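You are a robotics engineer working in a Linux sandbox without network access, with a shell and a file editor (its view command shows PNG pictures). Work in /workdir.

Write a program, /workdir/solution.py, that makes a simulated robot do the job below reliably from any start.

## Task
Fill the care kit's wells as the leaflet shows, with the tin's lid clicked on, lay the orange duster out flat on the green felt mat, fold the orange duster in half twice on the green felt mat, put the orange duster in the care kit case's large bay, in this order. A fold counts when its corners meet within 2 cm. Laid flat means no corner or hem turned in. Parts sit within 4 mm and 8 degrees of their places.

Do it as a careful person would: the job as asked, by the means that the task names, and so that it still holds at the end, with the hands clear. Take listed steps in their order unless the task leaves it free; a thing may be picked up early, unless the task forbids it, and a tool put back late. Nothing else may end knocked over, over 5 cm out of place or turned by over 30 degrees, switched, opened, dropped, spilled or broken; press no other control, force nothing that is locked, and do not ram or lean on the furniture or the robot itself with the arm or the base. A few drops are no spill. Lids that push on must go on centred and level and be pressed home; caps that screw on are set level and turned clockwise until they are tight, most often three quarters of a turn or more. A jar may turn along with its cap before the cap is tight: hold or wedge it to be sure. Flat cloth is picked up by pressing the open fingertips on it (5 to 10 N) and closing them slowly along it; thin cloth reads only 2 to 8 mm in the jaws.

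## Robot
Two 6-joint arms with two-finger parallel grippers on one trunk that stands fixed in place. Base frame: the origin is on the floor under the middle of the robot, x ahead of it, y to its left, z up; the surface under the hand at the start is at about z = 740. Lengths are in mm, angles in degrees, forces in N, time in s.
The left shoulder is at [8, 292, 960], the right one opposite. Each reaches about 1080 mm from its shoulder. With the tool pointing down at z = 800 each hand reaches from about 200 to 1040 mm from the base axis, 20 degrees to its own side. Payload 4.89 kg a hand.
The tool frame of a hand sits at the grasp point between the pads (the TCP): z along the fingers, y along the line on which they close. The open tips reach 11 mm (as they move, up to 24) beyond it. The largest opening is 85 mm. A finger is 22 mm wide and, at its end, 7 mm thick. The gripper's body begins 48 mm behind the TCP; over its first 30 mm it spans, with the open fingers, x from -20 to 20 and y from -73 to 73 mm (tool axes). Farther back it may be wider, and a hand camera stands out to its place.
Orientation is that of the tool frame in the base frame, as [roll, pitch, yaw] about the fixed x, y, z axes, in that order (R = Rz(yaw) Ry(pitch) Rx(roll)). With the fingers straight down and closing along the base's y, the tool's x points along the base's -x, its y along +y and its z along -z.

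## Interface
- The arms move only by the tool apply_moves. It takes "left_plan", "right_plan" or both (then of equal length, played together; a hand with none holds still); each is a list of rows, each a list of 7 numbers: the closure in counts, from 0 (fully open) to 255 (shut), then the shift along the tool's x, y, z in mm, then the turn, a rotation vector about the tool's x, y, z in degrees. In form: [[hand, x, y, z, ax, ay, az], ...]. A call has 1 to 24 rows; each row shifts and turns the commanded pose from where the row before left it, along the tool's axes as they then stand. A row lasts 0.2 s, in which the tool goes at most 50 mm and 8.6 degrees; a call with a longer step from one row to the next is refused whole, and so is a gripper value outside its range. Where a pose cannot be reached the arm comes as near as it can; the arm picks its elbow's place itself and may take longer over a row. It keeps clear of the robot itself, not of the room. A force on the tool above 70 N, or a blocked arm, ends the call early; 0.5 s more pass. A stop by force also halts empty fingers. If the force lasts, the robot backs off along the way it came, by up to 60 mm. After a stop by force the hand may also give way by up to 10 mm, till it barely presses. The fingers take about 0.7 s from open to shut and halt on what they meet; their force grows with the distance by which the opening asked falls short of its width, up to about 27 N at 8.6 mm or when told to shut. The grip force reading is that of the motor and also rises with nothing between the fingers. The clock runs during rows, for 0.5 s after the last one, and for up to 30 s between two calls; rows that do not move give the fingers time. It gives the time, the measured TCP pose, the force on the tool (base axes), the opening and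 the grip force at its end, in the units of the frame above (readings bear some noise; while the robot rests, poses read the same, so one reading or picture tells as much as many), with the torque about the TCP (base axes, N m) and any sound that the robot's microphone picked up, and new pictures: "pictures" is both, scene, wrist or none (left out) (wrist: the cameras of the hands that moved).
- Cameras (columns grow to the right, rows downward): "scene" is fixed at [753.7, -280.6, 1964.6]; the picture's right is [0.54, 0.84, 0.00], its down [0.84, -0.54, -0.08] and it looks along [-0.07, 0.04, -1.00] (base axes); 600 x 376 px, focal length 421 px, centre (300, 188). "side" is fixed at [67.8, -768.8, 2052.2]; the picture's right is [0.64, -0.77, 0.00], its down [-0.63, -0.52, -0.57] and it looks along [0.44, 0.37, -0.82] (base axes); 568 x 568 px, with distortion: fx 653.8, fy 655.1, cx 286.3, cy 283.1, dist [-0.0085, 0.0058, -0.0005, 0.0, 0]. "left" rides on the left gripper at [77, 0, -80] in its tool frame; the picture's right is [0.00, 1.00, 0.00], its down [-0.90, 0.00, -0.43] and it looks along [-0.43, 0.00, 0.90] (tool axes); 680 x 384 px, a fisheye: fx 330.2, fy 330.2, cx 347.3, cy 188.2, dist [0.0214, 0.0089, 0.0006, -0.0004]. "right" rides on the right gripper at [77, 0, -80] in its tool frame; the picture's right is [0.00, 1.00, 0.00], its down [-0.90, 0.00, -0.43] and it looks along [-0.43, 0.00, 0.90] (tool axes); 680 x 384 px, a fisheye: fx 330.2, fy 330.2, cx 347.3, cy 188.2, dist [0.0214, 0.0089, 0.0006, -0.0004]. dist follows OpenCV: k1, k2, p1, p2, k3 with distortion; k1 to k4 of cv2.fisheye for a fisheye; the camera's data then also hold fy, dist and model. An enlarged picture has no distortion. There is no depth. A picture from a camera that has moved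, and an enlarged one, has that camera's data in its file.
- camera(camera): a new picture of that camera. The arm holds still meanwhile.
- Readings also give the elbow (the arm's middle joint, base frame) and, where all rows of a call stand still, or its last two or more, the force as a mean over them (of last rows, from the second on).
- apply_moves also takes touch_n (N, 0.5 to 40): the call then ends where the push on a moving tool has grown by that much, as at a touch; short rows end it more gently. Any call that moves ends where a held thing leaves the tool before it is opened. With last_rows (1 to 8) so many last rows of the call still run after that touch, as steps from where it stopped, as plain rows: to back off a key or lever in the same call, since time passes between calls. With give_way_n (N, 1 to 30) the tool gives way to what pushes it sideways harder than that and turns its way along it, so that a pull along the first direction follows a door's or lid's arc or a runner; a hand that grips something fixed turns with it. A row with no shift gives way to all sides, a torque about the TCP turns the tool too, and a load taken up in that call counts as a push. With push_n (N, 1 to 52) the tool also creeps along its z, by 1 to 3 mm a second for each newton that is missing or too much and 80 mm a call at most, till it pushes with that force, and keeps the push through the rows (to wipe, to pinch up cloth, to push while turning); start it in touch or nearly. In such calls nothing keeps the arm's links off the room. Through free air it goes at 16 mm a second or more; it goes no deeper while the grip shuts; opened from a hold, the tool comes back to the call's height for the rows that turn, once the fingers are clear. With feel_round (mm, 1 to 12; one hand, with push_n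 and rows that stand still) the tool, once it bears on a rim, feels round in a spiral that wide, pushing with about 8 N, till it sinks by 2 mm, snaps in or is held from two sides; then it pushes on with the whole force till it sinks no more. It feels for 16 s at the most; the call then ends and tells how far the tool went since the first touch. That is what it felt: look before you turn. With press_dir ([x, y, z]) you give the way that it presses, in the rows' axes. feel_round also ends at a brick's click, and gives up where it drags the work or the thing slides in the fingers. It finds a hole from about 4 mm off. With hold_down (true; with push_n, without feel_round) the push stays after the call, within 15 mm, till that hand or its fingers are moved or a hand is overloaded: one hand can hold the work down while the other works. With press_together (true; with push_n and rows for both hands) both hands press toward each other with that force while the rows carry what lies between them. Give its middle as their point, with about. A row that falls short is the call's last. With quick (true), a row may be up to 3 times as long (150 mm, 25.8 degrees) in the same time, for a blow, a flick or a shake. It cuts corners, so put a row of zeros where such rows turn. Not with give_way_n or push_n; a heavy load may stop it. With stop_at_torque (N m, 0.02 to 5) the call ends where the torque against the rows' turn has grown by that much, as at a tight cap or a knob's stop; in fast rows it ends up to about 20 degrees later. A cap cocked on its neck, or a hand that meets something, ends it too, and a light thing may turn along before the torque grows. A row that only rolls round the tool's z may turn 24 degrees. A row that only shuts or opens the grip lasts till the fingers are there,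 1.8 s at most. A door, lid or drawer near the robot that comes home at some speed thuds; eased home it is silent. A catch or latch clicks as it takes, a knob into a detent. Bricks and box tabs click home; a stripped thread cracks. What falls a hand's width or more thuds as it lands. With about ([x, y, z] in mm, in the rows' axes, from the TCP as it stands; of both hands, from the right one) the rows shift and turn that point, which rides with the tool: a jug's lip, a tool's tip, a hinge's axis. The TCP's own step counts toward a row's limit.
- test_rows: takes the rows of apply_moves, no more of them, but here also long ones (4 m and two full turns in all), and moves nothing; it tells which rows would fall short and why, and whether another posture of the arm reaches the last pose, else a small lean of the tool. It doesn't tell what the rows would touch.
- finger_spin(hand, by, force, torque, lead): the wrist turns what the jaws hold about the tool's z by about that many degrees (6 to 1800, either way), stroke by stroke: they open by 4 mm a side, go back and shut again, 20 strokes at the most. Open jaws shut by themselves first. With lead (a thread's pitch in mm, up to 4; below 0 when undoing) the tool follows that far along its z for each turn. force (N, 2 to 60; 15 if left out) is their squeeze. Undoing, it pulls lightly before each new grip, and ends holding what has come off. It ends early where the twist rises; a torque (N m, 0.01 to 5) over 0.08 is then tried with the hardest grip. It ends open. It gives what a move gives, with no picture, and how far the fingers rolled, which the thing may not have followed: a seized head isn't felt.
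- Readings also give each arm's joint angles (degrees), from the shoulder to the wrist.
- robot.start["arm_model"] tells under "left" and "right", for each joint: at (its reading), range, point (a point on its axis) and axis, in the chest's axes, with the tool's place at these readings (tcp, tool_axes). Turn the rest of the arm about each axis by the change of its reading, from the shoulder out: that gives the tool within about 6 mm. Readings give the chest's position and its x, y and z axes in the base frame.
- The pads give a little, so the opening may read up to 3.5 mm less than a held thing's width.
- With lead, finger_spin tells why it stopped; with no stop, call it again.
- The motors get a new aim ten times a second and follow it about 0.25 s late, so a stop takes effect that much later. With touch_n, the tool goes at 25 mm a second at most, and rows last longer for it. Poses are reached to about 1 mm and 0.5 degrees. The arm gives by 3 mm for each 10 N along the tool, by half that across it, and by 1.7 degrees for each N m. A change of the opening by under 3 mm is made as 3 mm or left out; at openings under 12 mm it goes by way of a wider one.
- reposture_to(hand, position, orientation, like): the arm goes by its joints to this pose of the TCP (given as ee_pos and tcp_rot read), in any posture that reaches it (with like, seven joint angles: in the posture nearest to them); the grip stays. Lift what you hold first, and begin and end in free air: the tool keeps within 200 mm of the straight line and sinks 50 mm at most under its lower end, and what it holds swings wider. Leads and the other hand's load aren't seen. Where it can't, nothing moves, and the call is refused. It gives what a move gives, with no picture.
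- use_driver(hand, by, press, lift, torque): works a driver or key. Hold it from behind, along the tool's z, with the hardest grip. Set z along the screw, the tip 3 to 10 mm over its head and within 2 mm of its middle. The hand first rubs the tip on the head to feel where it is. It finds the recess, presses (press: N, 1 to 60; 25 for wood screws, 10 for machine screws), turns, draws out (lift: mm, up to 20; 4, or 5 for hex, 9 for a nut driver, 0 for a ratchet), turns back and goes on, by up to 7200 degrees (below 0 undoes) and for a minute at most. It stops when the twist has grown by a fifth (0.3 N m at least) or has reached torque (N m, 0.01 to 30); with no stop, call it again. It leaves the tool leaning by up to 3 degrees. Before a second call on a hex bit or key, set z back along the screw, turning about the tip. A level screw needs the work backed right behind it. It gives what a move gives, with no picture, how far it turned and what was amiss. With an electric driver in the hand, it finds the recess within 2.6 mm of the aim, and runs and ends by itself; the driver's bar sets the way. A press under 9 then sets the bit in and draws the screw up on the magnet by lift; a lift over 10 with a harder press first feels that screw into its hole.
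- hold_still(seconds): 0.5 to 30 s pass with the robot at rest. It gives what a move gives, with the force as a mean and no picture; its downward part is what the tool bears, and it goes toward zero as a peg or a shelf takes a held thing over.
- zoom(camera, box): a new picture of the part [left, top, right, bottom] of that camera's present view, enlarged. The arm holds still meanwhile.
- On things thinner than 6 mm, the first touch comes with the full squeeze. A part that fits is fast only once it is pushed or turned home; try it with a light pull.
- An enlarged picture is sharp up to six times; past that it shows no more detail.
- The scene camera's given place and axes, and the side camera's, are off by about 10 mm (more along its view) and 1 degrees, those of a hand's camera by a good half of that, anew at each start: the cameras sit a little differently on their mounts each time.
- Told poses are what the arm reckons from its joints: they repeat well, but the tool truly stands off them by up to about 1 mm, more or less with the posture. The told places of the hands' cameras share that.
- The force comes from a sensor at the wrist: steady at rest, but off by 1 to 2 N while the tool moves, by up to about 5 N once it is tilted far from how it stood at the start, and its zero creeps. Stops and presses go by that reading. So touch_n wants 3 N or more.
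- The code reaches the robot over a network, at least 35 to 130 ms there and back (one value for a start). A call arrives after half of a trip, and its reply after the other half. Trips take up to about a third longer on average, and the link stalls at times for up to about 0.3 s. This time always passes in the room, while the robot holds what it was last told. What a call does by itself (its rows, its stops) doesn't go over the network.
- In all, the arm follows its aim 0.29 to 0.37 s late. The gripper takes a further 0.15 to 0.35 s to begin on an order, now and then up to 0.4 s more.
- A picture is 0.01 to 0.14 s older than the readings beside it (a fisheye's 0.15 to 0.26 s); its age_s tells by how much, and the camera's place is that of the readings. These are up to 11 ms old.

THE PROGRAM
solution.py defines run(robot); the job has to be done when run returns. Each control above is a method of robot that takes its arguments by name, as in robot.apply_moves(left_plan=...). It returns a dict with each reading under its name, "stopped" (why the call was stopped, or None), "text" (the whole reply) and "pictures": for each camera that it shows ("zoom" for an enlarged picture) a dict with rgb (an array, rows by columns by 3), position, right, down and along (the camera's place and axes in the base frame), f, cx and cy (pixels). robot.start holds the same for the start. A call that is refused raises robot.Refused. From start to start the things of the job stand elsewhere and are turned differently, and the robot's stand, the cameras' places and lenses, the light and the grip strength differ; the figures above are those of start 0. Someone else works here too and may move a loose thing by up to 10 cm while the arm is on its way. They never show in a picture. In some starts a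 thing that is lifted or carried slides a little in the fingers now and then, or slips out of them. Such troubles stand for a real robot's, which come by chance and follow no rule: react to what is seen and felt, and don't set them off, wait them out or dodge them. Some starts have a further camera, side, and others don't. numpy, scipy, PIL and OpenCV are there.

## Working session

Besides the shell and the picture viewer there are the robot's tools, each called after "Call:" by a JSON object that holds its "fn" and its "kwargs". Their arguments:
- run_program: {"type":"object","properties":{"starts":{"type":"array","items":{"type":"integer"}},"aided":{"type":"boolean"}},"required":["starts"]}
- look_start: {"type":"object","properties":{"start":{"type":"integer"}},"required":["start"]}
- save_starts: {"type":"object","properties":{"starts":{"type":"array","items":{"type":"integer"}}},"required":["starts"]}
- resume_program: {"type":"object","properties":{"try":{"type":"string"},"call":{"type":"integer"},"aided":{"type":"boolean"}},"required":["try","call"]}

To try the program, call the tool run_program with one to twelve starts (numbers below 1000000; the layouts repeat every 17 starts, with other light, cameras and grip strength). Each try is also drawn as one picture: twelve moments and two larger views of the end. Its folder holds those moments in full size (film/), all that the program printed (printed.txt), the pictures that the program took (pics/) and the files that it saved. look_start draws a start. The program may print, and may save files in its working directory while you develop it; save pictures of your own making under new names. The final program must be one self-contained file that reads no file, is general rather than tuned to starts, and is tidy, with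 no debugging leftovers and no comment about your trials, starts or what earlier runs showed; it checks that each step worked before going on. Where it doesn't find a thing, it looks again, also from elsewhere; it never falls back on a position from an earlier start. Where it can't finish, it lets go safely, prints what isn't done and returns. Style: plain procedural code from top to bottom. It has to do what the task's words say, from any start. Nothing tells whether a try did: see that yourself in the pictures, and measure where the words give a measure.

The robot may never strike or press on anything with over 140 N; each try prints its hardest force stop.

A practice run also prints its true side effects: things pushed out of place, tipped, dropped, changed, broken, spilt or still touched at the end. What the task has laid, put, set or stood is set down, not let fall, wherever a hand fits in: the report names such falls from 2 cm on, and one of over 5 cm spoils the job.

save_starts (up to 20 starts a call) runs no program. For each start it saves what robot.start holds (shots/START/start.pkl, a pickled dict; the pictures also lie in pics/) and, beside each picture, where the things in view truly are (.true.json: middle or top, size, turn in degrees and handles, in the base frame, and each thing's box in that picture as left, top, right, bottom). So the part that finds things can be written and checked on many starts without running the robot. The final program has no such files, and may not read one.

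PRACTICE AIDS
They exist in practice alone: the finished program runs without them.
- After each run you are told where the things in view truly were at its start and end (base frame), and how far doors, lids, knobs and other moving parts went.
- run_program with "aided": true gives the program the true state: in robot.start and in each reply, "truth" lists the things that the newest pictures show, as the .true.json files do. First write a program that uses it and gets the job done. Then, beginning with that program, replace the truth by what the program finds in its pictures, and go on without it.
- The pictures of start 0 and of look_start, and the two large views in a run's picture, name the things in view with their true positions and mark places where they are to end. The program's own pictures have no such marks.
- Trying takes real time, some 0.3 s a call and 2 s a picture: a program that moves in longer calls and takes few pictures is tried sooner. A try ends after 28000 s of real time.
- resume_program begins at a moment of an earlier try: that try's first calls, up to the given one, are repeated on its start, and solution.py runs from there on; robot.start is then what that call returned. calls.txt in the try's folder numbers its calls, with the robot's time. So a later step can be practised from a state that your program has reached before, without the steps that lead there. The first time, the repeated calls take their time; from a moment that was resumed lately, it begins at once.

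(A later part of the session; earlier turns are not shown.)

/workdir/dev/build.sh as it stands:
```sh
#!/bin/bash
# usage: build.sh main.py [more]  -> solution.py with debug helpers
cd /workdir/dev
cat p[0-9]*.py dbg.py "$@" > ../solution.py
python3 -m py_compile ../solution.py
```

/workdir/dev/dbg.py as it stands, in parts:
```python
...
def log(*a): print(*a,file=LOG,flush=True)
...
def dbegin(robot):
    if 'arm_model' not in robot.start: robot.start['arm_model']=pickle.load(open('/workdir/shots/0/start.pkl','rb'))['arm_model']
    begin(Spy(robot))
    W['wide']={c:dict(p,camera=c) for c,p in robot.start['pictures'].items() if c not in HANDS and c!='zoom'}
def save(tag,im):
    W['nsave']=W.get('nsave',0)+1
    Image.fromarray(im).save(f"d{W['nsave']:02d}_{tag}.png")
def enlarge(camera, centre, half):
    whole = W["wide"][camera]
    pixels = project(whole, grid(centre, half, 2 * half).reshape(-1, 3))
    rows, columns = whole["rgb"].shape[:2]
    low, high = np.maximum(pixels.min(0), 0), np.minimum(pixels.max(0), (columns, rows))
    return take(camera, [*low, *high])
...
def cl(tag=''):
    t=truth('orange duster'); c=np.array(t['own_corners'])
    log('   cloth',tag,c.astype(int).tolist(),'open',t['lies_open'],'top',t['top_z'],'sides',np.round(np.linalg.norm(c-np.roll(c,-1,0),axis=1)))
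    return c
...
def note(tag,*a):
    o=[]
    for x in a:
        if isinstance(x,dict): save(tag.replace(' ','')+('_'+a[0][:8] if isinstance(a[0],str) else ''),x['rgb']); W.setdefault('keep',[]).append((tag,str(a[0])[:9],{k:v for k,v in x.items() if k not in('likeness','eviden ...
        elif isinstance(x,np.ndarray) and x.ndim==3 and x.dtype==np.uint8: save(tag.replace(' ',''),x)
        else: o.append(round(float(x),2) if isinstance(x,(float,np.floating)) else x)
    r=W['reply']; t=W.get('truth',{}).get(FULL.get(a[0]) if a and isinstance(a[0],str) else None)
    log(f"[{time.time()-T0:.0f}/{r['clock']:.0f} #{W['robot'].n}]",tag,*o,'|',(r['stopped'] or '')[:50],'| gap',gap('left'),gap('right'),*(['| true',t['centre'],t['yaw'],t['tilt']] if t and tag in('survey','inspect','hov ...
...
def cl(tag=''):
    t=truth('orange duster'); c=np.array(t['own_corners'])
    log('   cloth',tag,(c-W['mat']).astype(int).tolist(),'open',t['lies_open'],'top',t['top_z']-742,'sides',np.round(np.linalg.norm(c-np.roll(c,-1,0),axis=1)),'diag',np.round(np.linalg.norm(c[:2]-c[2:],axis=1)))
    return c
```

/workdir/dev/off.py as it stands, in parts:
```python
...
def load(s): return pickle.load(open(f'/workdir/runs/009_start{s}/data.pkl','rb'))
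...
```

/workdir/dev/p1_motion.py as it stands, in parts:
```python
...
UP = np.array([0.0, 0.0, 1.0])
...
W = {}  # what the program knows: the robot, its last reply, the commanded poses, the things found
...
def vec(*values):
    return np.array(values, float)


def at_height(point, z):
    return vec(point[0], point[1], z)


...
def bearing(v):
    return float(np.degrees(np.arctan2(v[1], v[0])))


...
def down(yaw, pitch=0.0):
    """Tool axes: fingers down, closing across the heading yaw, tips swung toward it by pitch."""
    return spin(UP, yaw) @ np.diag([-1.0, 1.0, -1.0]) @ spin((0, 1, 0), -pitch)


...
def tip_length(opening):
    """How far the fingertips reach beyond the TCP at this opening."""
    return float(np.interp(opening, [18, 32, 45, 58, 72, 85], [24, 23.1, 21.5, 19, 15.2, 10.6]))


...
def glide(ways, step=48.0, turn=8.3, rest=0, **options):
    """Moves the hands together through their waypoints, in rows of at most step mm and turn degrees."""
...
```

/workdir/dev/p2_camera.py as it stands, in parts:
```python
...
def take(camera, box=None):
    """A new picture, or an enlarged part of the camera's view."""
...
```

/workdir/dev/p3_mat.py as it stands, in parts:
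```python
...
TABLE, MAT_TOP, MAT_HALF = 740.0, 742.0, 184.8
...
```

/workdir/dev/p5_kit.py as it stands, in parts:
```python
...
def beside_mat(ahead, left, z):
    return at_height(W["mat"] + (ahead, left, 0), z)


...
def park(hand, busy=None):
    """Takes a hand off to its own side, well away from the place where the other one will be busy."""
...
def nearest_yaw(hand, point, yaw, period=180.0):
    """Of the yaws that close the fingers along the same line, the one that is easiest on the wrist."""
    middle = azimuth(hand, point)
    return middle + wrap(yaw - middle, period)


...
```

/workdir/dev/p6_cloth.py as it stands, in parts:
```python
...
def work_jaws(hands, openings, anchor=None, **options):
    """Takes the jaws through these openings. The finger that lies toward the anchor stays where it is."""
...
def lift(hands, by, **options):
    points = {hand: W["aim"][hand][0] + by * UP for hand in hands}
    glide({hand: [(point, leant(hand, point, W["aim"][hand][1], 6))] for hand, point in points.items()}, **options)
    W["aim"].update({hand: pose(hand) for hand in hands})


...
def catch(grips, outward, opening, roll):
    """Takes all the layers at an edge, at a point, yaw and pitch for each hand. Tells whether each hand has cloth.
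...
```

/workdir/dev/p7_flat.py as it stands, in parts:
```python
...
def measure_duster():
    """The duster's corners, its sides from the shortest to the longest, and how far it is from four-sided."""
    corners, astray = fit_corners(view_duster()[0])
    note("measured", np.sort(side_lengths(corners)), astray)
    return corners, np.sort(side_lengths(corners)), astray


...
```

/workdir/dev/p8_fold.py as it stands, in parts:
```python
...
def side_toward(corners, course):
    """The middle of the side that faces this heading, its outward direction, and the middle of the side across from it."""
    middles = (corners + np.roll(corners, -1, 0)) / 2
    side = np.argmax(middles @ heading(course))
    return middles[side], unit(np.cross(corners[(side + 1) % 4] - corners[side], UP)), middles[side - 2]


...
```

```bash
cd /workdir/dev; cat p5_kit.py
```

```text
# ---------------------------------------------------------------- getting to know the table

SIDE = {"left": 1, "right": -1}
CRUISE = 900.0


def beside_mat(ahead, left, z):
    return at_height(W["mat"] + (ahead, left, 0), z)


def look(hand, point, yaw=0.0, pitch=0.0):
    go(hand, point, yaw, pitch, rest=1)
    return take(hand)


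def rise(hand, z=CRUISE):
    point = W["aim"][hand][0]
    if point[2] < z - 1:
        go(hand, at_height(point, z))


def park(hand, busy=None):
    """Takes a hand off to its own side, well away from the place where the other one will be busy."""
    aside = 420 if busy is None else max(420, SIDE[hand] * (busy - W["mat"])[1] + 330)
    point = vec(min(W["mat"][0] - 130, 640), W["mat"][1] + SIDE[hand] * aside, 960)
    if np.linalg.norm(point - W["aim"][hand][0]) > 10:
        rise(hand)
        go(hand, point, 0)


def calibrate(hand):
    """Looks at the mat from four sides and fits the hand camera's mount to it."""
    for attempt in range(3):
        back = 40 * attempt
        pictures = [look(hand, beside_mat(ahead - back, SIDE[hand] * aside, z), SIDE[hand] * yaw)
                    for ahead, aside, z, yaw in ((-70, 20, 1060, 0), (-60, 110, 960, 80), (-110, 120, 900, 0),
                                                 (-60, 110, 960, -80))]
        balance(hand, pictures)
        if fit_outlines([("mat", picture) for picture in pictures], (36, 14, 5, 3), remount=True) > 0.35:
            return pictures
    raise Unfinished(f"the {hand} camera doesn't make out the mat's edges")


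def find_mat(robot):
    pictures = [dict(picture, camera=camera, gap=85) for camera, picture in robot.start["pictures"].items()]
    for left in (300, 0, -300, None):
        middle = search_mat(pictures)
        if middle is not None:
            W["mat"], W["mat place"] = middle, vec(*middle, 0)
            return
        if left is not None:
            glide({hand: [(vec(560, left + SIDE[hand] * 250, 1100), down(0))] for hand in HANDS}, rest=1)
            pictures = [take(camera) for camera in ("scene", *HANDS)]
    raise Unfinished("the green mat isn't found")


def case_point(x, y, z):
    return placed(W["case"], (x, y, z))


def nearest_yaw(hand, point, yaw, period=180.0):
    """Of the yaws that close the fingers along the same line, the one that is easiest on the wrist."""
    middle = azimuth(hand, point)
    return middle + wrap(yaw - middle, period)


def fit_case(picture, holding=None):
    """Fits the case's place to a picture of the right hand. Tells whether the fit is good."""
    before = W["case"]
    parts = seated_parts() + ([(holding, *in_hand("right"))] if holding else [])
    share = fit_outlines([("case", behind(picture, parts))], (14, 6, 3, 2))
    note("case", share, W["case"] - before)
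    return share > 0.42


def find_case(holding=None):
    """Searches the table to the right of the mat for the case, and fits its place closely."""
    pictures = []
    for ahead, left in ((-30, -340), (-110, -250), (-110, -480), (-110, 0)):
        pictures.append(look("right", beside_mat(ahead, left, 1040)))
        place = search_case(pictures)
        if place is not None:
            W["case"] = place
            fit_case(pictures[-1], holding)
            if fit_case(look_into_case(0), holding):
                return
    raise Unfinished("the case isn't found")


def look_into_case(turn):
    point = case_point(0, INSERT[1], 140)
    return look("right", point, nearest_yaw("right", point, W["case"][3], 90) + turn)


def duster_cells(pictures, z=750.0, cell=4.0):
    """The level cells round the mat, and which of them the duster covers."""
    cells = grid(beside_mat(-20, 60, z), (260, 400), cell)
    orange = top_view(pictures, cells, lambda picture: evidence(picture, "duster") > 0)[0] > 0.5
    labels, count = ndimage.label(ndimage.binary_opening(orange & on_table(cells, -15), iterations=2))
    if not count:
        return cells, labels > 0
    return cells, ndimage.binary_fill_holes(labels == 1 + np.argmax(np.bincount(labels.ravel())[1:]))


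def survey():
    """Looks over the table with the left hand; notes where the duster and the loose parts are."""
    park("right")
    rise("left")
    pictures = [look("left", beside_mat(ahead, left, 950)) for ahead, left in
                ((-110, 60), (-130, 200), (-10, 280), (-130, 380), (-30, 480))]
    cells, covered = duster_cells(pictures)
    W["duster"] = cells[covered]
    W["parts"], W["survey"] = {}, pictures
    for name in SHAPES:
        if name not in W["filled"]:
            score, foot, axes = search_part(name, pictures, beside_mat(-20, 200, TABLE), (210, 400))
            note("survey", name, score, foot)
            if score > -0.05:
                W["parts"][name] = (foot, axes)


# ---------------------------------------------------------------- picking up and setting down

# Where each part is gripped: its width there, and the height of the fingertips over its foot.
GRIPS = {"tin": (52, 15.5), "lid": (52, 1.2), "brush": (31, 17), "slicker": (22, 16.5), "eraser": (18, 17),
         "dauber": (26.5, 12.6), "dye": (27, 28), "oil": (32, 32)}


def body(name, foot, axes):
    return foot + skeleton(name).reshape(-1, 3) @ axes.T


def seated_parts():
    return [(name, seat(name)[0], spin(UP, seat(name)[1])) for name in W["filled"]]


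def obstacles(without=None):
    """Points on the leaflet, the case and the parts, which the gripper has to keep clear of."""
    leaflet = [beside_mat(85 + 0.73 * up, left, TABLE + up) for up in range(0, 270, 10) for left in range(200, 640, 10)]
    loose = [body(name, *place) for name, place in W["parts"].items() if name != without]
    rim = placed(W["case"], rectangle(CASE, RIM, 8)[0])
    return np.vstack([leaflet, rim, *loose, *(body(*part) for part in seated_parts())])


def clearance(tips, axes, opening, points):
    """The least sideways distance from these points to a gripper with its fingertips at this place."""
    ahead, aside, up = ((points - tips) @ axes @ down(0)).T
    blocks = ((-3, -11, 11, opening / 2 + 8), (16, -13, 13, opening / 2 + 16), (38, -20, 20, opening / 2 + 34),
              (72, -45, 45, 60), (72, -105, 0, 25))
    return min(np.hypot(np.maximum(0, np.maximum(back - ahead, ahead - front)),
                        np.maximum(0, np.abs(aside) - half))[up > level].min(initial=99)
               for level, back, front, half in blocks)


def grip_yaw(hand, name):
    """The yaw at which the hand best takes a part, and the room that it then has."""
    foot, axes = W["parts"][name]
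    width, height = GRIPS[name]
    points = np.vstack([obstacles(name), W["duster"]])
    middle = azimuth(hand, foot)
    yaws = middle + (np.arange(-150, 151, 10) if is_round(name) else wrap(bearing(axes[:, 0]) - middle + vec(0, 180)))
    rooms = [clearance(foot + height * UP, down(yaw), width + 12, points) for yaw in yaws]
    best = np.argmax([min(room, 15) - abs(yaw - middle) / 30 - 50 * (abs(yaw - middle) > 165)
                      for yaw, room in zip(yaws, rooms)])
    return yaws[best], rooms[best]


def inspect(hand, name):
    """Looks closely at a part where it was last seen, and follows it if it has moved. Tells whether it is there."""
    for _ in range(3):
        foot = W["parts"][name][0]
        picture = look(hand, at_height(foot, 865), grip_yaw(hand, name)[0])
        score, place, axes = search_part(name, [picture], foot, 130)
        score, place, axes = fit_part(name, [picture], place, axes, sliding(name), 1, 0.1)
        note("inspect", name, score, place)
        if score < 0.05:
            return False
        W["parts"][name] = (place, axes)
        if np.linalg.norm(place - foot) < 20 and abs(grip_yaw(hand, name)[0] - yaw_of(hand)) < 40:
            return True
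    return False


def held(hand):
    return -9 < gap(hand) - W["width"] < 4


def in_hand(hand):
    """The foot and the axes of the part that this hand holds."""
    point, axes = pose(hand)
    return point + axes @ W["hold"][0], axes @ W["hold"][1]


def hold_at(foot, yaw):
    """The pose of the hand, at this yaw, that holds the part over this foot point and as upright as it can."""
    axes = W["hold"][1].T
    axes = spin(unit(np.cross(axes[:, 2], -UP)), max(0, lean_of(axes) - 60)) @ axes
    axes = spin(UP, yaw + 90 - bearing(axes[:, 1])) @ axes
    return foot - axes @ W["hold"][0], axes


def pick(hand, name):
    """Grips a part that has just been inspected, and lifts it. Tells whether the hand holds it."""
    foot, axes = W["parts"][name]
    width, height = GRIPS[name]
    yaw, room = grip_yaw(hand, name)
    W["grip"][hand] = counts(width + 12 + np.clip(room - 4, 0, 10))
    glide({hand: [(at_height(foot, 865), down(yaw)), (foot + (SHAPES[name][-1][2] + 38) * UP, down(yaw))]}, rest=1)
    score, place, axes = fit_part(name, [take(hand)], foot, axes, sliding(name), 1, 0.1)
    note("close", name, score, place - foot, place)
    if score < -0.1 or np.linalg.norm(place - foot) > 4:
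        return False
    point = place + (height + tip_length(width)) * UP
    if not move(hand, point, step=5, touch_n=5, rest=1):
        move(hand, point + point - pose(hand)[0])
        set_jaws(hand, 0, 2)
        on_side = name == "slicker" and abs(gap(hand) - SHAPES[name][-1][2]) < 2
        if on_side or -5 < gap(hand) - width < 4:
            offset = down(yaw).T @ (place - pose(hand)[0]) * (1, 0, 1)
            rolled = down(0) @ spin((1, 0, 0), 90 * on_side)
            W["hold"], W["width"] = (offset + on_side * (vec(0, 0, -11) - 14 * rolled[:, 2]), rolled), gap(hand)
            note("picked", name, hand, room, offset)
            del W["parts"][name]
            return True
        set_jaws(hand, width + 16)
    note("missed", name)
    return False


def detour(hand, name, start, goal):
    """A point on the way such that the part passes over few other things, and never off the table."""
    wells = placed(W["case"], grid(vec(*INSERT[:2], 0), INSERT[2:], 10.0).reshape(-1, 3))
    things = cKDTree(np.vstack([obstacles(), W["duster"], wells])[:, :2])
    vias = [(start + goal) / 2, *(via for via in grid((start + goal) / 2, 320, 40.0).reshape(-1, 3)
                                  if on_table(via, 40) and slack(hand, at_height(via, 890), down(0)) > 12)]

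    def cost(via):
        total = 0.0
        for first, last in ((start, via), (via, goal)):
            points = np.linspace(first, last, 30)
            over = things.query(points[:, :2])[0] < SHAPES[name][0][3] + 8
            total += np.linalg.norm(last - first) * (1 + np.mean(5 * over + 20 * ~on_table(points, 25)))
        return total

    return min(vias, key=cost)


def carry(hand, name, foot, yaw):
    """Takes the held part up, across and to a place above this foot point. Tells whether it's still held."""
    start, goal = (at_height(point, 835) for point in (in_hand(hand)[0], foot))
    point, axes = W["aim"][hand]
    first, last = (at_height(point, hold_at(goal, yaw)[0][2]), axes), hold_at(goal, yaw)
    via = detour(hand, name, start, goal)
    halfway = (first[0] + last[0] - start - goal) / 2 + via
    if not glide({hand: [first, (halfway, last[1] if lean_of(axes) > 5 else down((yaw_of(hand) + yaw) / 2)), last]}, step=30):
        if held(hand):
            return True
    note("LOST", name, hand, pose(hand)[0], take(hand))
    if not held(hand):
        W["lost"] = (name, pose(hand)[0])
    return held(hand)


def relay_spot():
    """The roomiest free place on the mat that both hands reach."""
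    cells = grid(W["mat"], MAT_HALF - 50, 15.0).reshape(-1, 3)
    cells = np.array([cell for cell in cells if min(slack(hand, at_height(cell, 890), down(0)) for hand in HANDS) > 12])
    points = np.vstack([obstacles(), W["duster"]])
    rooms = np.array([np.linalg.norm((points - cell)[:, :2], axis=1).min() for cell in cells])
    return cells[np.argmax(np.minimum(rooms, 95) + 0.05 * (cells[:, 1] - cells[:, 0]))]


def set_down(hand, name):
    """Stands the held part on a free place from where the right hand can take it."""
    spot = relay_spot()
    yaw = azimuth(hand, spot)
    if not carry(hand, name, spot, yaw):
        return
    move(hand, *hold_at(spot + (16 if lean_of(W["aim"][hand][1]) < 5 else 45) * UP, yaw))
    move(hand, *hold_at(spot - 6 * UP, yaw), step=1.5, touch_n=4)
    note("set down", name, in_hand(hand)[0] - spot)
    set_jaws(hand, W["width"] + 18)
    shift(hand, -45 * W["aim"][hand][1][:, 2])
    W["parts"][name] = (spot, spin(UP, yaw))


def stands_level(name):
    foot, axes = W["parts"][name]
    rim = foot + skeleton(name)[0] @ axes.T
    return on_mat(rim, -3).all() or not on_mat(rim, 3).any()


def pick_fallen(hand, name, foot, axes):
    """Grips a part that leans or lies, with the hand tipped so that it can stand the part up. Tells whether it holds it."""
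    across = unit(np.cross(axes[:, 2], UP)) if is_round(name) else axes[:, 1]
    if abs(across[2]) > 0.6:
        across = axes[:, 0] if name == "eraser" else axes[:, 2]
    forward = unit(np.cross(across, UP))
    tipped = np.degrees(np.arctan2(axes[:, 2] @ forward, axes[2, 2])) if abs(across @ axes[:, 2]) < 0.5 else 0.0
    pitch = np.clip(abs(tipped) - 35, 0, 58)
    yaw = bearing(forward * np.sign(tipped)) if pitch else nearest_yaw(hand, foot, bearing(forward))
    tool = down(yaw, -pitch)
    shape = body(name, foot, axes)
    middle = foot + axes[:, 2] * min(SHAPES[name][-1][2] / 2, 30 if name != "dauber" else 14)
    tips = middle + 9 * tool[:, 2]
    tips[2] = max(tips[2], shape[:, 2].min() + 1.5 + 11 * np.sin(np.radians(pitch)))
    width = np.ptp(shape @ tool[:, 1])
    point = tips - tip_length(width) * tool[:, 2]
    W["grip"][hand] = counts(width + 20)
    glide({hand: [(at_height(point - 50 * tool[:, 2], 880), tool), (point - 50 * tool[:, 2], tool)]})
    move(hand, point, step=4, touch_n=5)
    if not -6 < set_jaws(hand, 0, 2) - width < 4:
        set_jaws(hand, width + 20)
        shift(hand, -50 * tool[:, 2])
        return False
    point, tool = pose(hand)
    W["hold"], W["width"] = (tool.T @ (foot - point), tool.T @ axes), gap(hand)
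    note("picked fallen", name, tipped, pitch, width)
    return True


def recover(name, near):
    """Finds a part that has slipped out of the fingers or tipped over, and stands it on a free place."""
    hand = "right" if slack("right", at_height(near, 960), down(0)) > 40 or in_case(near, 100) else "left"
    park(other(hand), near)
    W["grip"][hand] = 0.0
    rise(hand)
    for z, half, turns in ((1000, 260, (0,)), (890, 50, (-100, 0, 100))):
        point = at_height(near, z)
        point[0] = min(point[0], W["mat"][0] + (160 if point[1] < W["mat"][1] + 100 else 60))
        pictures = [behind(look(hand, point, azimuth(hand, point) + turn), seated_parts()) for turn in turns]
        score, foot, axes = search_fallen(name, pictures, near, half)
        note("fallen", name, score, foot, axes[:, 2], pictures[-1])
        near = foot + axes[:, 2] * SHAPES[name][-1][2] / 2
        if score < -0.2:
            return
    if axes[2, 2] > 0.99:
        W["parts"][name] = (foot, spin(UP, bearing(axes[:, 0])))
        if in_case(foot) and pick(hand, name):
            set_down(hand, name)
    elif pick_fallen(hand, name, foot, axes):
        set_down(hand, name)


def uncover_parts():
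    """Finds the loose parts; if one is missing or the duster lies against one, the duster is moved first."""
    survey()
    rims = [foot + skeleton(name)[0] @ axes.T for name, (foot, axes) in W["parts"].items()]
    room = min([np.linalg.norm((W["duster"][:, None] - rim)[..., :2], axis=2).min(initial=99) for rim in rims] + [99])
    note("room", room, len(W["parts"]))
    if len(W["duster"]) and W["duster moves"] < 2 and (room < 16 or len(W["parts"]) + len(W["filled"]) < len(SHAPES)):
        W["duster moves"] += 1
        move_duster_aside()
        survey()


def hand_for(name):
    return "right" if slack("right", at_height(W["parts"][name][0], 890), down(0)) > 10 else "left"


def in_the_way(name):
    """The part that has to be moved before the gripper fits round this one; the part itself if there is none."""
    yaw, room = grip_yaw(hand_for(name), name)
    tips = W["parts"][name][0] + GRIPS[name][1] * UP
    near = [neighbour for neighbour, place in W["parts"].items()
            if neighbour != name and clearance(tips, down(yaw), GRIPS[name][0] + 12, body(neighbour, *place)) < 5]
    return max(near, key=lambda neighbour: grip_yaw(hand_for(neighbour), neighbour)[1], default=name)


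def fetch(wanted):
    """Gets a part upright into the right hand, by way of the left one where that is needed."""
    for _ in range(12):
        if "lost" in W:
            recover(*W.pop("lost"))
            continue
        if wanted not in W["parts"]:
            uncover_parts()
        if wanted not in W["parts"]:
            W["lost"] = (wanted, search_fallen(wanted, W["survey"], beside_mat(-20, 200, TABLE), (210, 400))[1])
            continue
        name = in_the_way(wanted)
        hand = hand_for(name)
        park(other(hand), W["parts"][name][0])
        W["grip"][hand] = 0.0
        rise(hand, 865)
        if not inspect(hand, name):
            W["lost"] = (name, W["parts"].pop(name)[0])
            continue
        direct = hand == "right" and name == wanted and stands_level(name)
        if pick(hand, name):
            if direct and in_hand(hand)[1][2, 2] > 0.9:
                return
            set_down(hand, name)
    raise Unfinished(f"the {wanted} can't be picked up")


# ---------------------------------------------------------------- filling the wells

def seat(name):
    """Where a part's foot belongs, and the yaw at which the hand puts it there."""
    x, y = WELLS["tin" if name == "lid" else name][:2]
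    point = case_point(x, y, FLOOR + (23 + W["tin"] if name == "lid" else 0))
    return point, nearest_yaw("right", point, W["case"][3] + (90 if name == "eraser" else 0))


def press(hand, newtons, rows=8, **options):
    play({hand: [W["aim"][hand]] * rows}, push_n=newtons, **options)


def hover(name):
    """Brings the held part over its place, and makes sure that the case is still there."""
    for _ in range(3):
        foot, yaw = seat(name)
        if not carry("right", name, foot, yaw):
            return False
        move("right", *hold_at(foot + 40 * UP, yaw), rest=1)
        if not fit_case(take("right"), name):
            rise("right")
            find_case(name)
        if np.linalg.norm(seat(name)[0] - foot) < 5:
            return True
    return False


def poise(foot, yaw):
    """Brings the held part to this foot point from above, correcting the arm's error on the way."""
    move("right", *hold_at(foot + 6 * UP, yaw), rest=1)
    shift("right", (foot - in_hand("right")[0]) * (1, 1, 0) - 6 * UP)


def insert(name):
    """Lowers the held part into its well, trying round about till it goes in. Tells whether it did."""
    foot, yaw = seat(name)
    yaw = yaw_of("right") + wrap(yaw - yaw_of("right"), 180)
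    mouth = foot[2] + FOAM - FLOOR
    offsets = sorted(itertools.product(np.arange(-4.2, 4.3, 1.4), (0, -1.2, 1.2, -2.4, 2.4)),
                     key=lambda offset: np.hypot(offset[0], 1.6 * offset[1]))
    for offset in offsets[:21]:
        poise(at_height(foot + spin(UP, yaw) @ (*offset, 0), mouth + 8), yaw)
        shift("right", -14 * UP, step=1.5, touch_n=4)
        note("lowered", name, np.round(offset, 1), in_hand("right")[0] - foot)
        if not held("right"):
            W["lost"] = (name, foot)
            return False
        if in_hand("right")[0][2] < mouth - 4.5:
            lowest = max(foot[2] - 1, mouth + 1 - GRIPS[name][1])
            shift("right", (lowest - in_hand("right")[0][2]) * UP, step=2, touch_n=8)
            return True
        shift("right", 8 * UP)
    return False


def close_tin():
    """Sets the held lid on the tin and presses it. Tells whether it went down over the rim."""
    foot, yaw = seat("lid")
    poise(foot + 14 * UP, yaw_of("right") + wrap(yaw - yaw_of("right"), 180))
    shift("right", -17 * UP, step=1.5, touch_n=4)
    note("lowered", "lid", in_hand("right")[0] - foot, W["clicks"])
    if in_hand("right")[0][2] > foot[2] + 3.5:
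        press("right", 20, feel_round=4)
    press("right", 25)
    note("ended", "lid", in_hand("right")[0] - foot, W["clicks"])
    return W["clicks"] > 0 or in_hand("right")[0][2] < foot[2] + 3


def standing_proud(name):
    """Presses on a part's top with the shut fingers. Returns how much higher it is than when it sits home."""
    top = seat(name)[0] + (SHAPES[name][-1][2] + tip_length(0)) * UP
    move("right", top + 22 * UP)
    set_jaws("right", 0)
    move("right", top - 3 * UP, step=2, touch_n=4)
    if name == "lid" or pose("right")[0][2] > top[2] + 4:
        press("right", 35 if name == "lid" else 8)
    excess = pose("right")[0][2] - top[2]
    note("proud", name, excess, W["clicks"])
    rise("right", 865)
    return excess


def fill(name):
    """Puts a part in its place in the kit, and feels whether it sits home."""
    for _ in range(4):
        fetch(name)
        if not hover(name):
            continue
        if close_tin() if name == "lid" else insert(name):
            set_jaws("right", GRIPS[name][0] + 6)
            excess = standing_proud(name)
            if abs(excess) < 5.5 and (name != "lid" or W["clicks"]):
                W["tin"] = excess + 0.5 if name == "tin" else W["tin"]
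                W["filled"].append(name)
                return
            W["parts"][name] = (seat(name)[0] + excess * UP, spin(UP, seat(name)[1]))
            if not pick("right", name):
                W["lost"] = (name, W["parts"].pop(name)[0])
        if "lost" not in W:
            set_down("right", name)
    raise Unfinished(f"the {name} doesn't go into its place")
```

```bash
cd /workdir; ls runs/040_start2; cat runs/040_start2/log.txt; cat dev/last dev/rows.py
```

```text
calls.txt
d01_top.png
d02_caught.png
d03_peeled.png
d04_half.png
d05_laid.png
d06_opened.png
d07_top.png
film
film.png
log.txt
pics
printed.txt
solution.py
views.pkl
wall 01:55:25
60 2.3
   cloth  [[-44, 182, 1], [-44, 183, 2], [46, -73, 7], [49, -73, 1]] open 0.51 top 9.0 sides [  1. 273.   7. 273.] diag [272. 274.]
[745/203 #4] measured [133.  135.  273.7 275.1] 3.73 |  | gap 85.1 85.1
[770/212 #7] down ([-0.06, 0.06, 0.0], array([0.4, 0.6, 0.6]), np.float64(762.8)) ([0.08, -0.06, 0.01], array([-0.3, -0.8,  0.5]), np.float64(764.2)) | stopped in row 6 (right hand): the force on the to | gap 60.4 60.0
[798/216 #8] gathered ('left', [-40.0, 130.0, 27.0], 10) ('right', [-140.0, 97.0, 27.0], 9) |  | gap 6.5 7.2
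[809/217 #10] caught |  | gap 6.5 3.2
   cloth  [[-33, 132, 6], [-30, 134, 13], [48, -65, 7], [51, -67, 1]] open 0.42 top 26.0 sides [  8. 215.   7. 217.] diag [214. 218.]
[830/219 #12] peeled |  | gap 6.5 3.2
   cloth  [[-21, 99, 77], [-19, 101, 83], [48, -65, 7], [51, -67, 1]] open 0.35 top 97.0 sides [  7. 196.   7. 197.] diag [192. 201.]
[904/228 #17] half -156.01 |  | gap 6.1 3.2
   cloth  [[13, 109, 71], [12, 112, 78], [-135, 137, 1], [-156, 121, 1]] open 0.33 top 91.0 sides [  8. 169.  26. 184.] diag [167. 186.]
[934/232 #19] laid |  | gap 6.1 3.2
   cloth  [[-94, 109, 10], [-95, 112, 16], [-135, 137, 1], [-156, 121, 1]] open 0.27 top 30.0 sides [ 7. 49. 26. 64.] diag [50. 63.]
[948/234 #21] opened |  | gap 60.0 59.7
   cloth  [[-106, 110, 5], [-122, 110, 7], [-136, 137, 1], [-156, 122, 1]] open 0.28 top 27.0 sides [16. 31. 25. 52.] diag [41. 37.]
   cloth  [[-106, 110, 5], [-122, 110, 7], [-135, 137, 1], [-156, 122, 1]] open 0.28 top 26.0 sides [16. 31. 26. 52.] diag [40. 37.]
[966/240 #26] measured [135.4 140.7 146.2 152. ] 16.37 |  | gap 85.1 85.1
wall 01:59:13
#!/bin/bash
cd /workdir; d=$(ls -d runs/* | tail -1); cat $d/log.txt | cut -c1-200; python3 dev/rows.py pics/a.png ${2:-250} "${1:-d*.png}" $d
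import sys,glob
from PIL import Image, ImageDraw
out,h,pat=sys.argv[1],int(sys.argv[2]),sys.argv[3]
rows=[]
for d in sys.argv[4:]:
    r=[]
    for f in sorted(sum([glob.glob(f'{d}/{p}') for p in pat.split(',')],[])):
        im=Image.open(f).convert('RGB'); im=im.resize((im.width*h//im.height,h),Image.LANCZOS)
        ImageDraw.Draw(im).text((3,3),d.split('/')[-1]+' '+f.split('/')[-1][:-4],fill=(255,0,255)); r.append(im)
    cur=[];w=0
    for im in r:
        if w+im.width>2040: rows.append(cur);cur=[];w=0
        cur.append(im);w+=im.width
    if cur: rows.append(cur)
M=Image.new('RGB',(max(sum(i.width for i in r) for r in rows),h*len(rows)))
for j,r in enumerate(rows):
    x=0
    for im in r: M.paste(im,(x,j*h)); x+=im.width
M.save(out)
```

```bash
cd /workdir; python3 dev/rows.py pics/a.png 380 'd*.png' runs/040_start2; ls runs/040_start2/film; cat runs/040_start2/printed.txt | head
```

```text
00_0s.png
01_19s.png
02_33s.png
03_53s.png
04_78s.png
05_96s.png
06_107s.png
07_129s.png
08_157s.png
09_189s.png
10_212s.png
11_240s.png
```

View /workdir/pics/a.png

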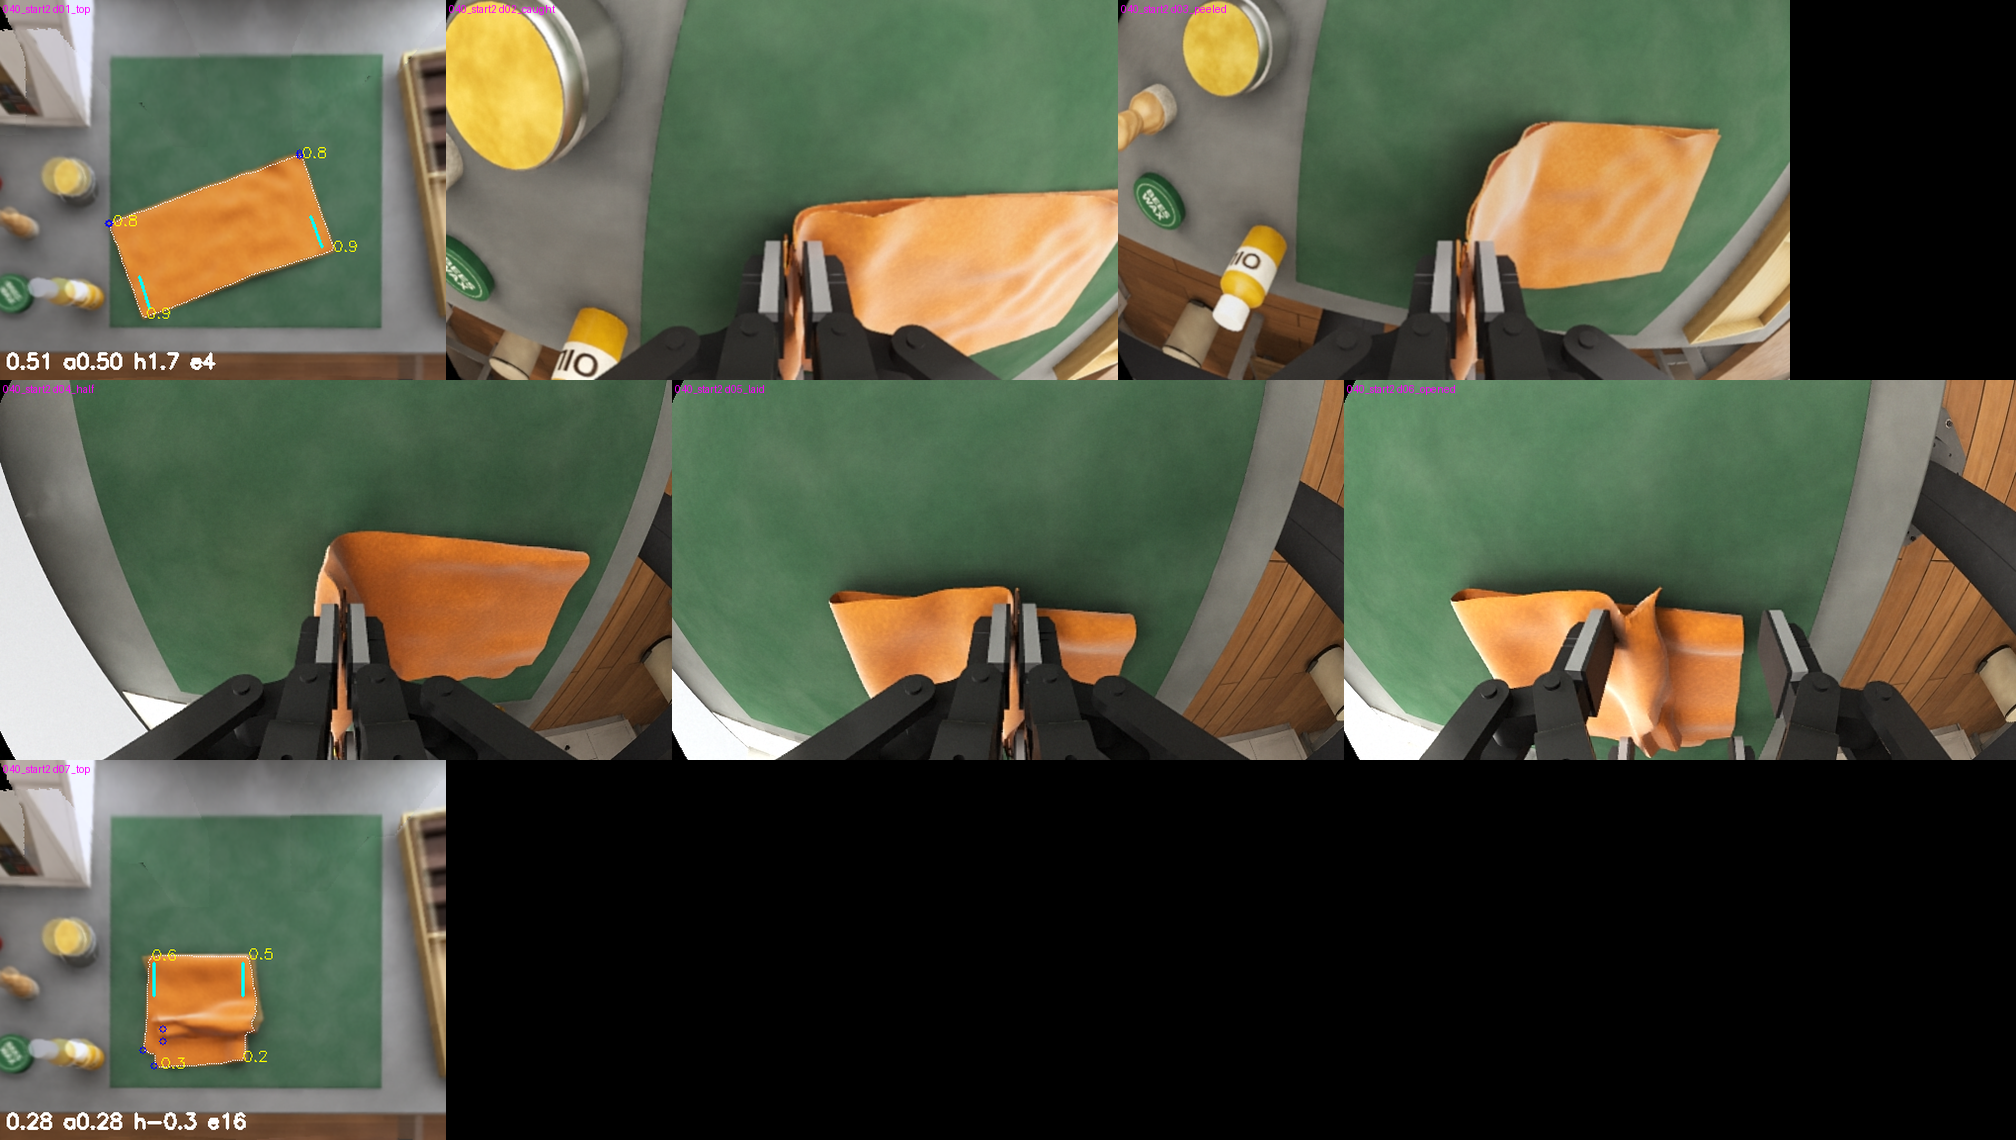

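```bash
cd /workdir/dev; cp p8_fold.py old/p8_v3.py; cat > z5.py <<'EOF'
ROUNDS=9; TRIES=1; FROM='020_start2'
import os
def variant():
    for k in range(100):
        try:
            os.mkdir(f'/workdir/dev/var/{k}'); return k
        except FileExistsError: pass
VARIANTS=[(30,3.2,10),(24,3.5,15)]
def side(tag):
    if 'side' not in W['wide']: W['wide']['side']=take('side')
    save(tag,enlarge('side',beside_mat(-60,30,780),150)['rgb'])
def fold2(corners,opening,roll,off):
    end,outward,far=side_toward(corners,-70)
    edge=end+off*np.cross(UP,outward)
    yaw=nearest_yaw('right',edge,bearing(outward)+90)
    park('left',far)
    if not catch({'right':(edge,yaw,0)},outward,opening,roll): return
    held=opening-6; middle=edge+(far-end)/2; radius=np.linalg.norm(far-end)/2-held
    def stage(a,u,extra=0): return at_height(middle-a*radius*outward,MAT_TOP+tip_length(0)+u*radius+extra),down(yaw)
    note('caught',take('right')); cl()
    glide({'right':[stage(-0.5,0.6),stage(0.1,0.95)]},step=15,rest=1)
    note('apex',take('right')); cl(); side('apex')
    glide({'right':[stage(0.7,0.6),stage(0.93,0.32)]},step=15,rest=1)
    note('low',take('right')); cl(); side('low')
    glide({'right':[stage(0.96,0,9)]},step=10,rest=1)
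    note('laid',take('right')); cl(); side('laid')
    work_jaws(['right'],(0,14,28,40,40),outward)
    note('opened',take('right')); cl()
    lift(['right'],60,step=20)
def run(robot):
    dbegin(robot); log('wall',time.strftime('%X'))
    try:
        W.update(pickle.load(open(f'/workdir/runs/{FROM}/views.pkl','rb'))[-1]['W']); W['missed']=[]; W['mat place']=vec(*W['mat'],0)
        v=VARIANTS[variant()]; log(v)
        fold2(measure_duster()[0],*v)
        corners=measure_duster()[0]; side('end')
    except Exception:
        import traceback; log(traceback.format_exc())
    log('wall',time.strftime('%X'))
EOF
rm -rf var; mkdir var; ./build.sh z5.py
```

```text
(no output)
```

Call:
{"fn": "resume_program", "kwargs": {"try": "031_start2", "call": 104, "aided": true}}

```text
start 2: the program ran to its end; ended at 230 s after 28 calls; force stops 0; side effects: none; picture: runs/041_start2/film.png
truly, at the start (base frame, mm): care kit case middle [733.0, -458.0, 753.0], turned 100.0 degrees; beeswax tin middle [724.0, 96.0, 755.0], turned -99.0 degrees; buffing brush middle [666.0, 419.0, 755.0], turned -101.0 degrees; leather oil bottle middle [575.0, 79.0, 778.0], turned 21.0 degrees; leather dye bottle middle [731.0, 216.0, 774.0], turned 112.0 degrees; wool dauber middle [668.0, 167.0, 766.0], turned -107.0 degrees; edge slicker middle [546.0, 371.0, 754.0], turned 119.0 degrees; suede eraser middle [636.0, 263.0, 757.0], turned 163.0 degrees; beeswax tin lid middle [580.0, 184.0, 744.0], turned -143.0 degrees; orange duster middle [633.0, 24.0, 759.0], its own corners [[569.0, 42.0, 743.0], [619.0, 11.0, 744.0], [628.0, -45.0, 748.0], [617.0, 138.0, 741.0]], 27% lying open; green felt mat top [720.0, -130.0, 742.0], turned -90.0 degrees; care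 kit case's large bay top [656.0, -471.0, 746.0], turned 100.0 degrees
truly, at the end (base frame, mm): care kit case middle [733.0, -458.0, 753.0], turned 100.0 degrees; beeswax tin middle [724.0, 96.0, 755.0], turned -99.0 degrees; buffing brush middle [666.0, 419.0, 755.0], turned -101.0 degrees; leather oil bottle middle [575.0, 79.0, 778.0], turned 21.0 degrees; leather dye bottle middle [731.0, 216.0, 774.0], turned 112.0 degrees; wool dauber middle [668.0, 167.0, 766.0], turned -107.0 degrees; edge slicker middle [546.0, 371.0, 754.0], turned 119.0 degrees; suede eraser middle [636.0, 263.0, 757.0], turned 163.0 degrees; beeswax tin lid middle [580.0, 184.0, 744.0], turned -143.0 degrees; orange duster middle [651.0, -43.0, 748.0], its own corners [[676.0, 52.0, 743.0], [678.0, 52.0, 745.0], [644.0, 48.0, 758.0], [770.0, -80.0, 743.0]], 33% lying open; green felt mat top [720.0, -130.0, 742.0], turned -90.0 degrees; care kit case's large bay top [656.0, -471.0, 746.0], turned 100.0 degrees
```

```bash
cd /workdir; dev/last 'd*.png' 330
```

```text
wall 02:04:15
(30, 3.2, 10)
   cloth  [[-44, 182, 1], [-44, 183, 2], [46, -73, 7], [49, -73, 1]] open 0.51 top 9.0 sides [  1. 273.   7. 273.] diag [272. 274.]
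[9/203 #4] measured [133.3 135.7 273.6 274.8] 3.74 |  | gap 85.1 85.1
[22/209 #7] down ([-0.01, -0.21, 0.0], array([-1.7,  0.5,  1.2]), np.float64(767.1)) | stopped in row 6 (right hand): the force on the to | gap 85.1 29.3
[38/212 #8] gathered ('right', [-13.0, -72.0, 26.0], 3) |  | gap 85.1 4.0
[52/214 #10] caught |  | gap 85.1 1.5
   cloth  [[-44, 181, 1], [-42, 181, 3], [24, -73, 26], [42, -69, 1]] open 0.49 top 30.0 sides [  3. 265.  31. 266.] diag [265. 265.]
[74/217 #12] apex |  | gap 85.1 1.5
   cloth  [[-44, 181, 1], [-42, 181, 3], [-26, 72, 126], [51, -45, 19]] open 0.38 top 126.0 sides [  3. 165. 177. 247.] diag [167. 246.]
[96/221 #16] low |  | gap 85.1 1.5
   cloth  [[-44, 181, 1], [-42, 181, 3], [-69, 167, 35], [47, 46, 1]] open 0.33 top 49.0 sides [  3.  44. 172. 163.] diag [ 44. 162.]
[109/222 #19] laid |  | gap 85.1 1.5
   cloth  [[-44, 181, 1], [-42, 181, 3], [-70, 167, 19], [47, 46, 1]] open 0.33 top 30.0 sides [  3.  35. 170. 163.] diag [ 35. 162.]
[124/224 #22] opened |  | gap 85.1 40.1
   cloth  [[-44, 181, 1], [-42, 181, 3], [-78, 177, 17], [48, 49, 1]] open 0.33 top 29.0 sides [  3.  39. 181. 161.] diag [ 38. 160.]
   cloth  [[-44, 181, 1], [-42, 181, 3], [-76, 177, 16], [49, 49, 1]] open 0.33 top 28.0 sides [  3.  37. 180. 162.] diag [ 36. 161.]
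[138/230 #27] measured [124.  127.5 185.3 211.9] 24.34 |  | gap 85.1 85.1
wall 02:06:32
```

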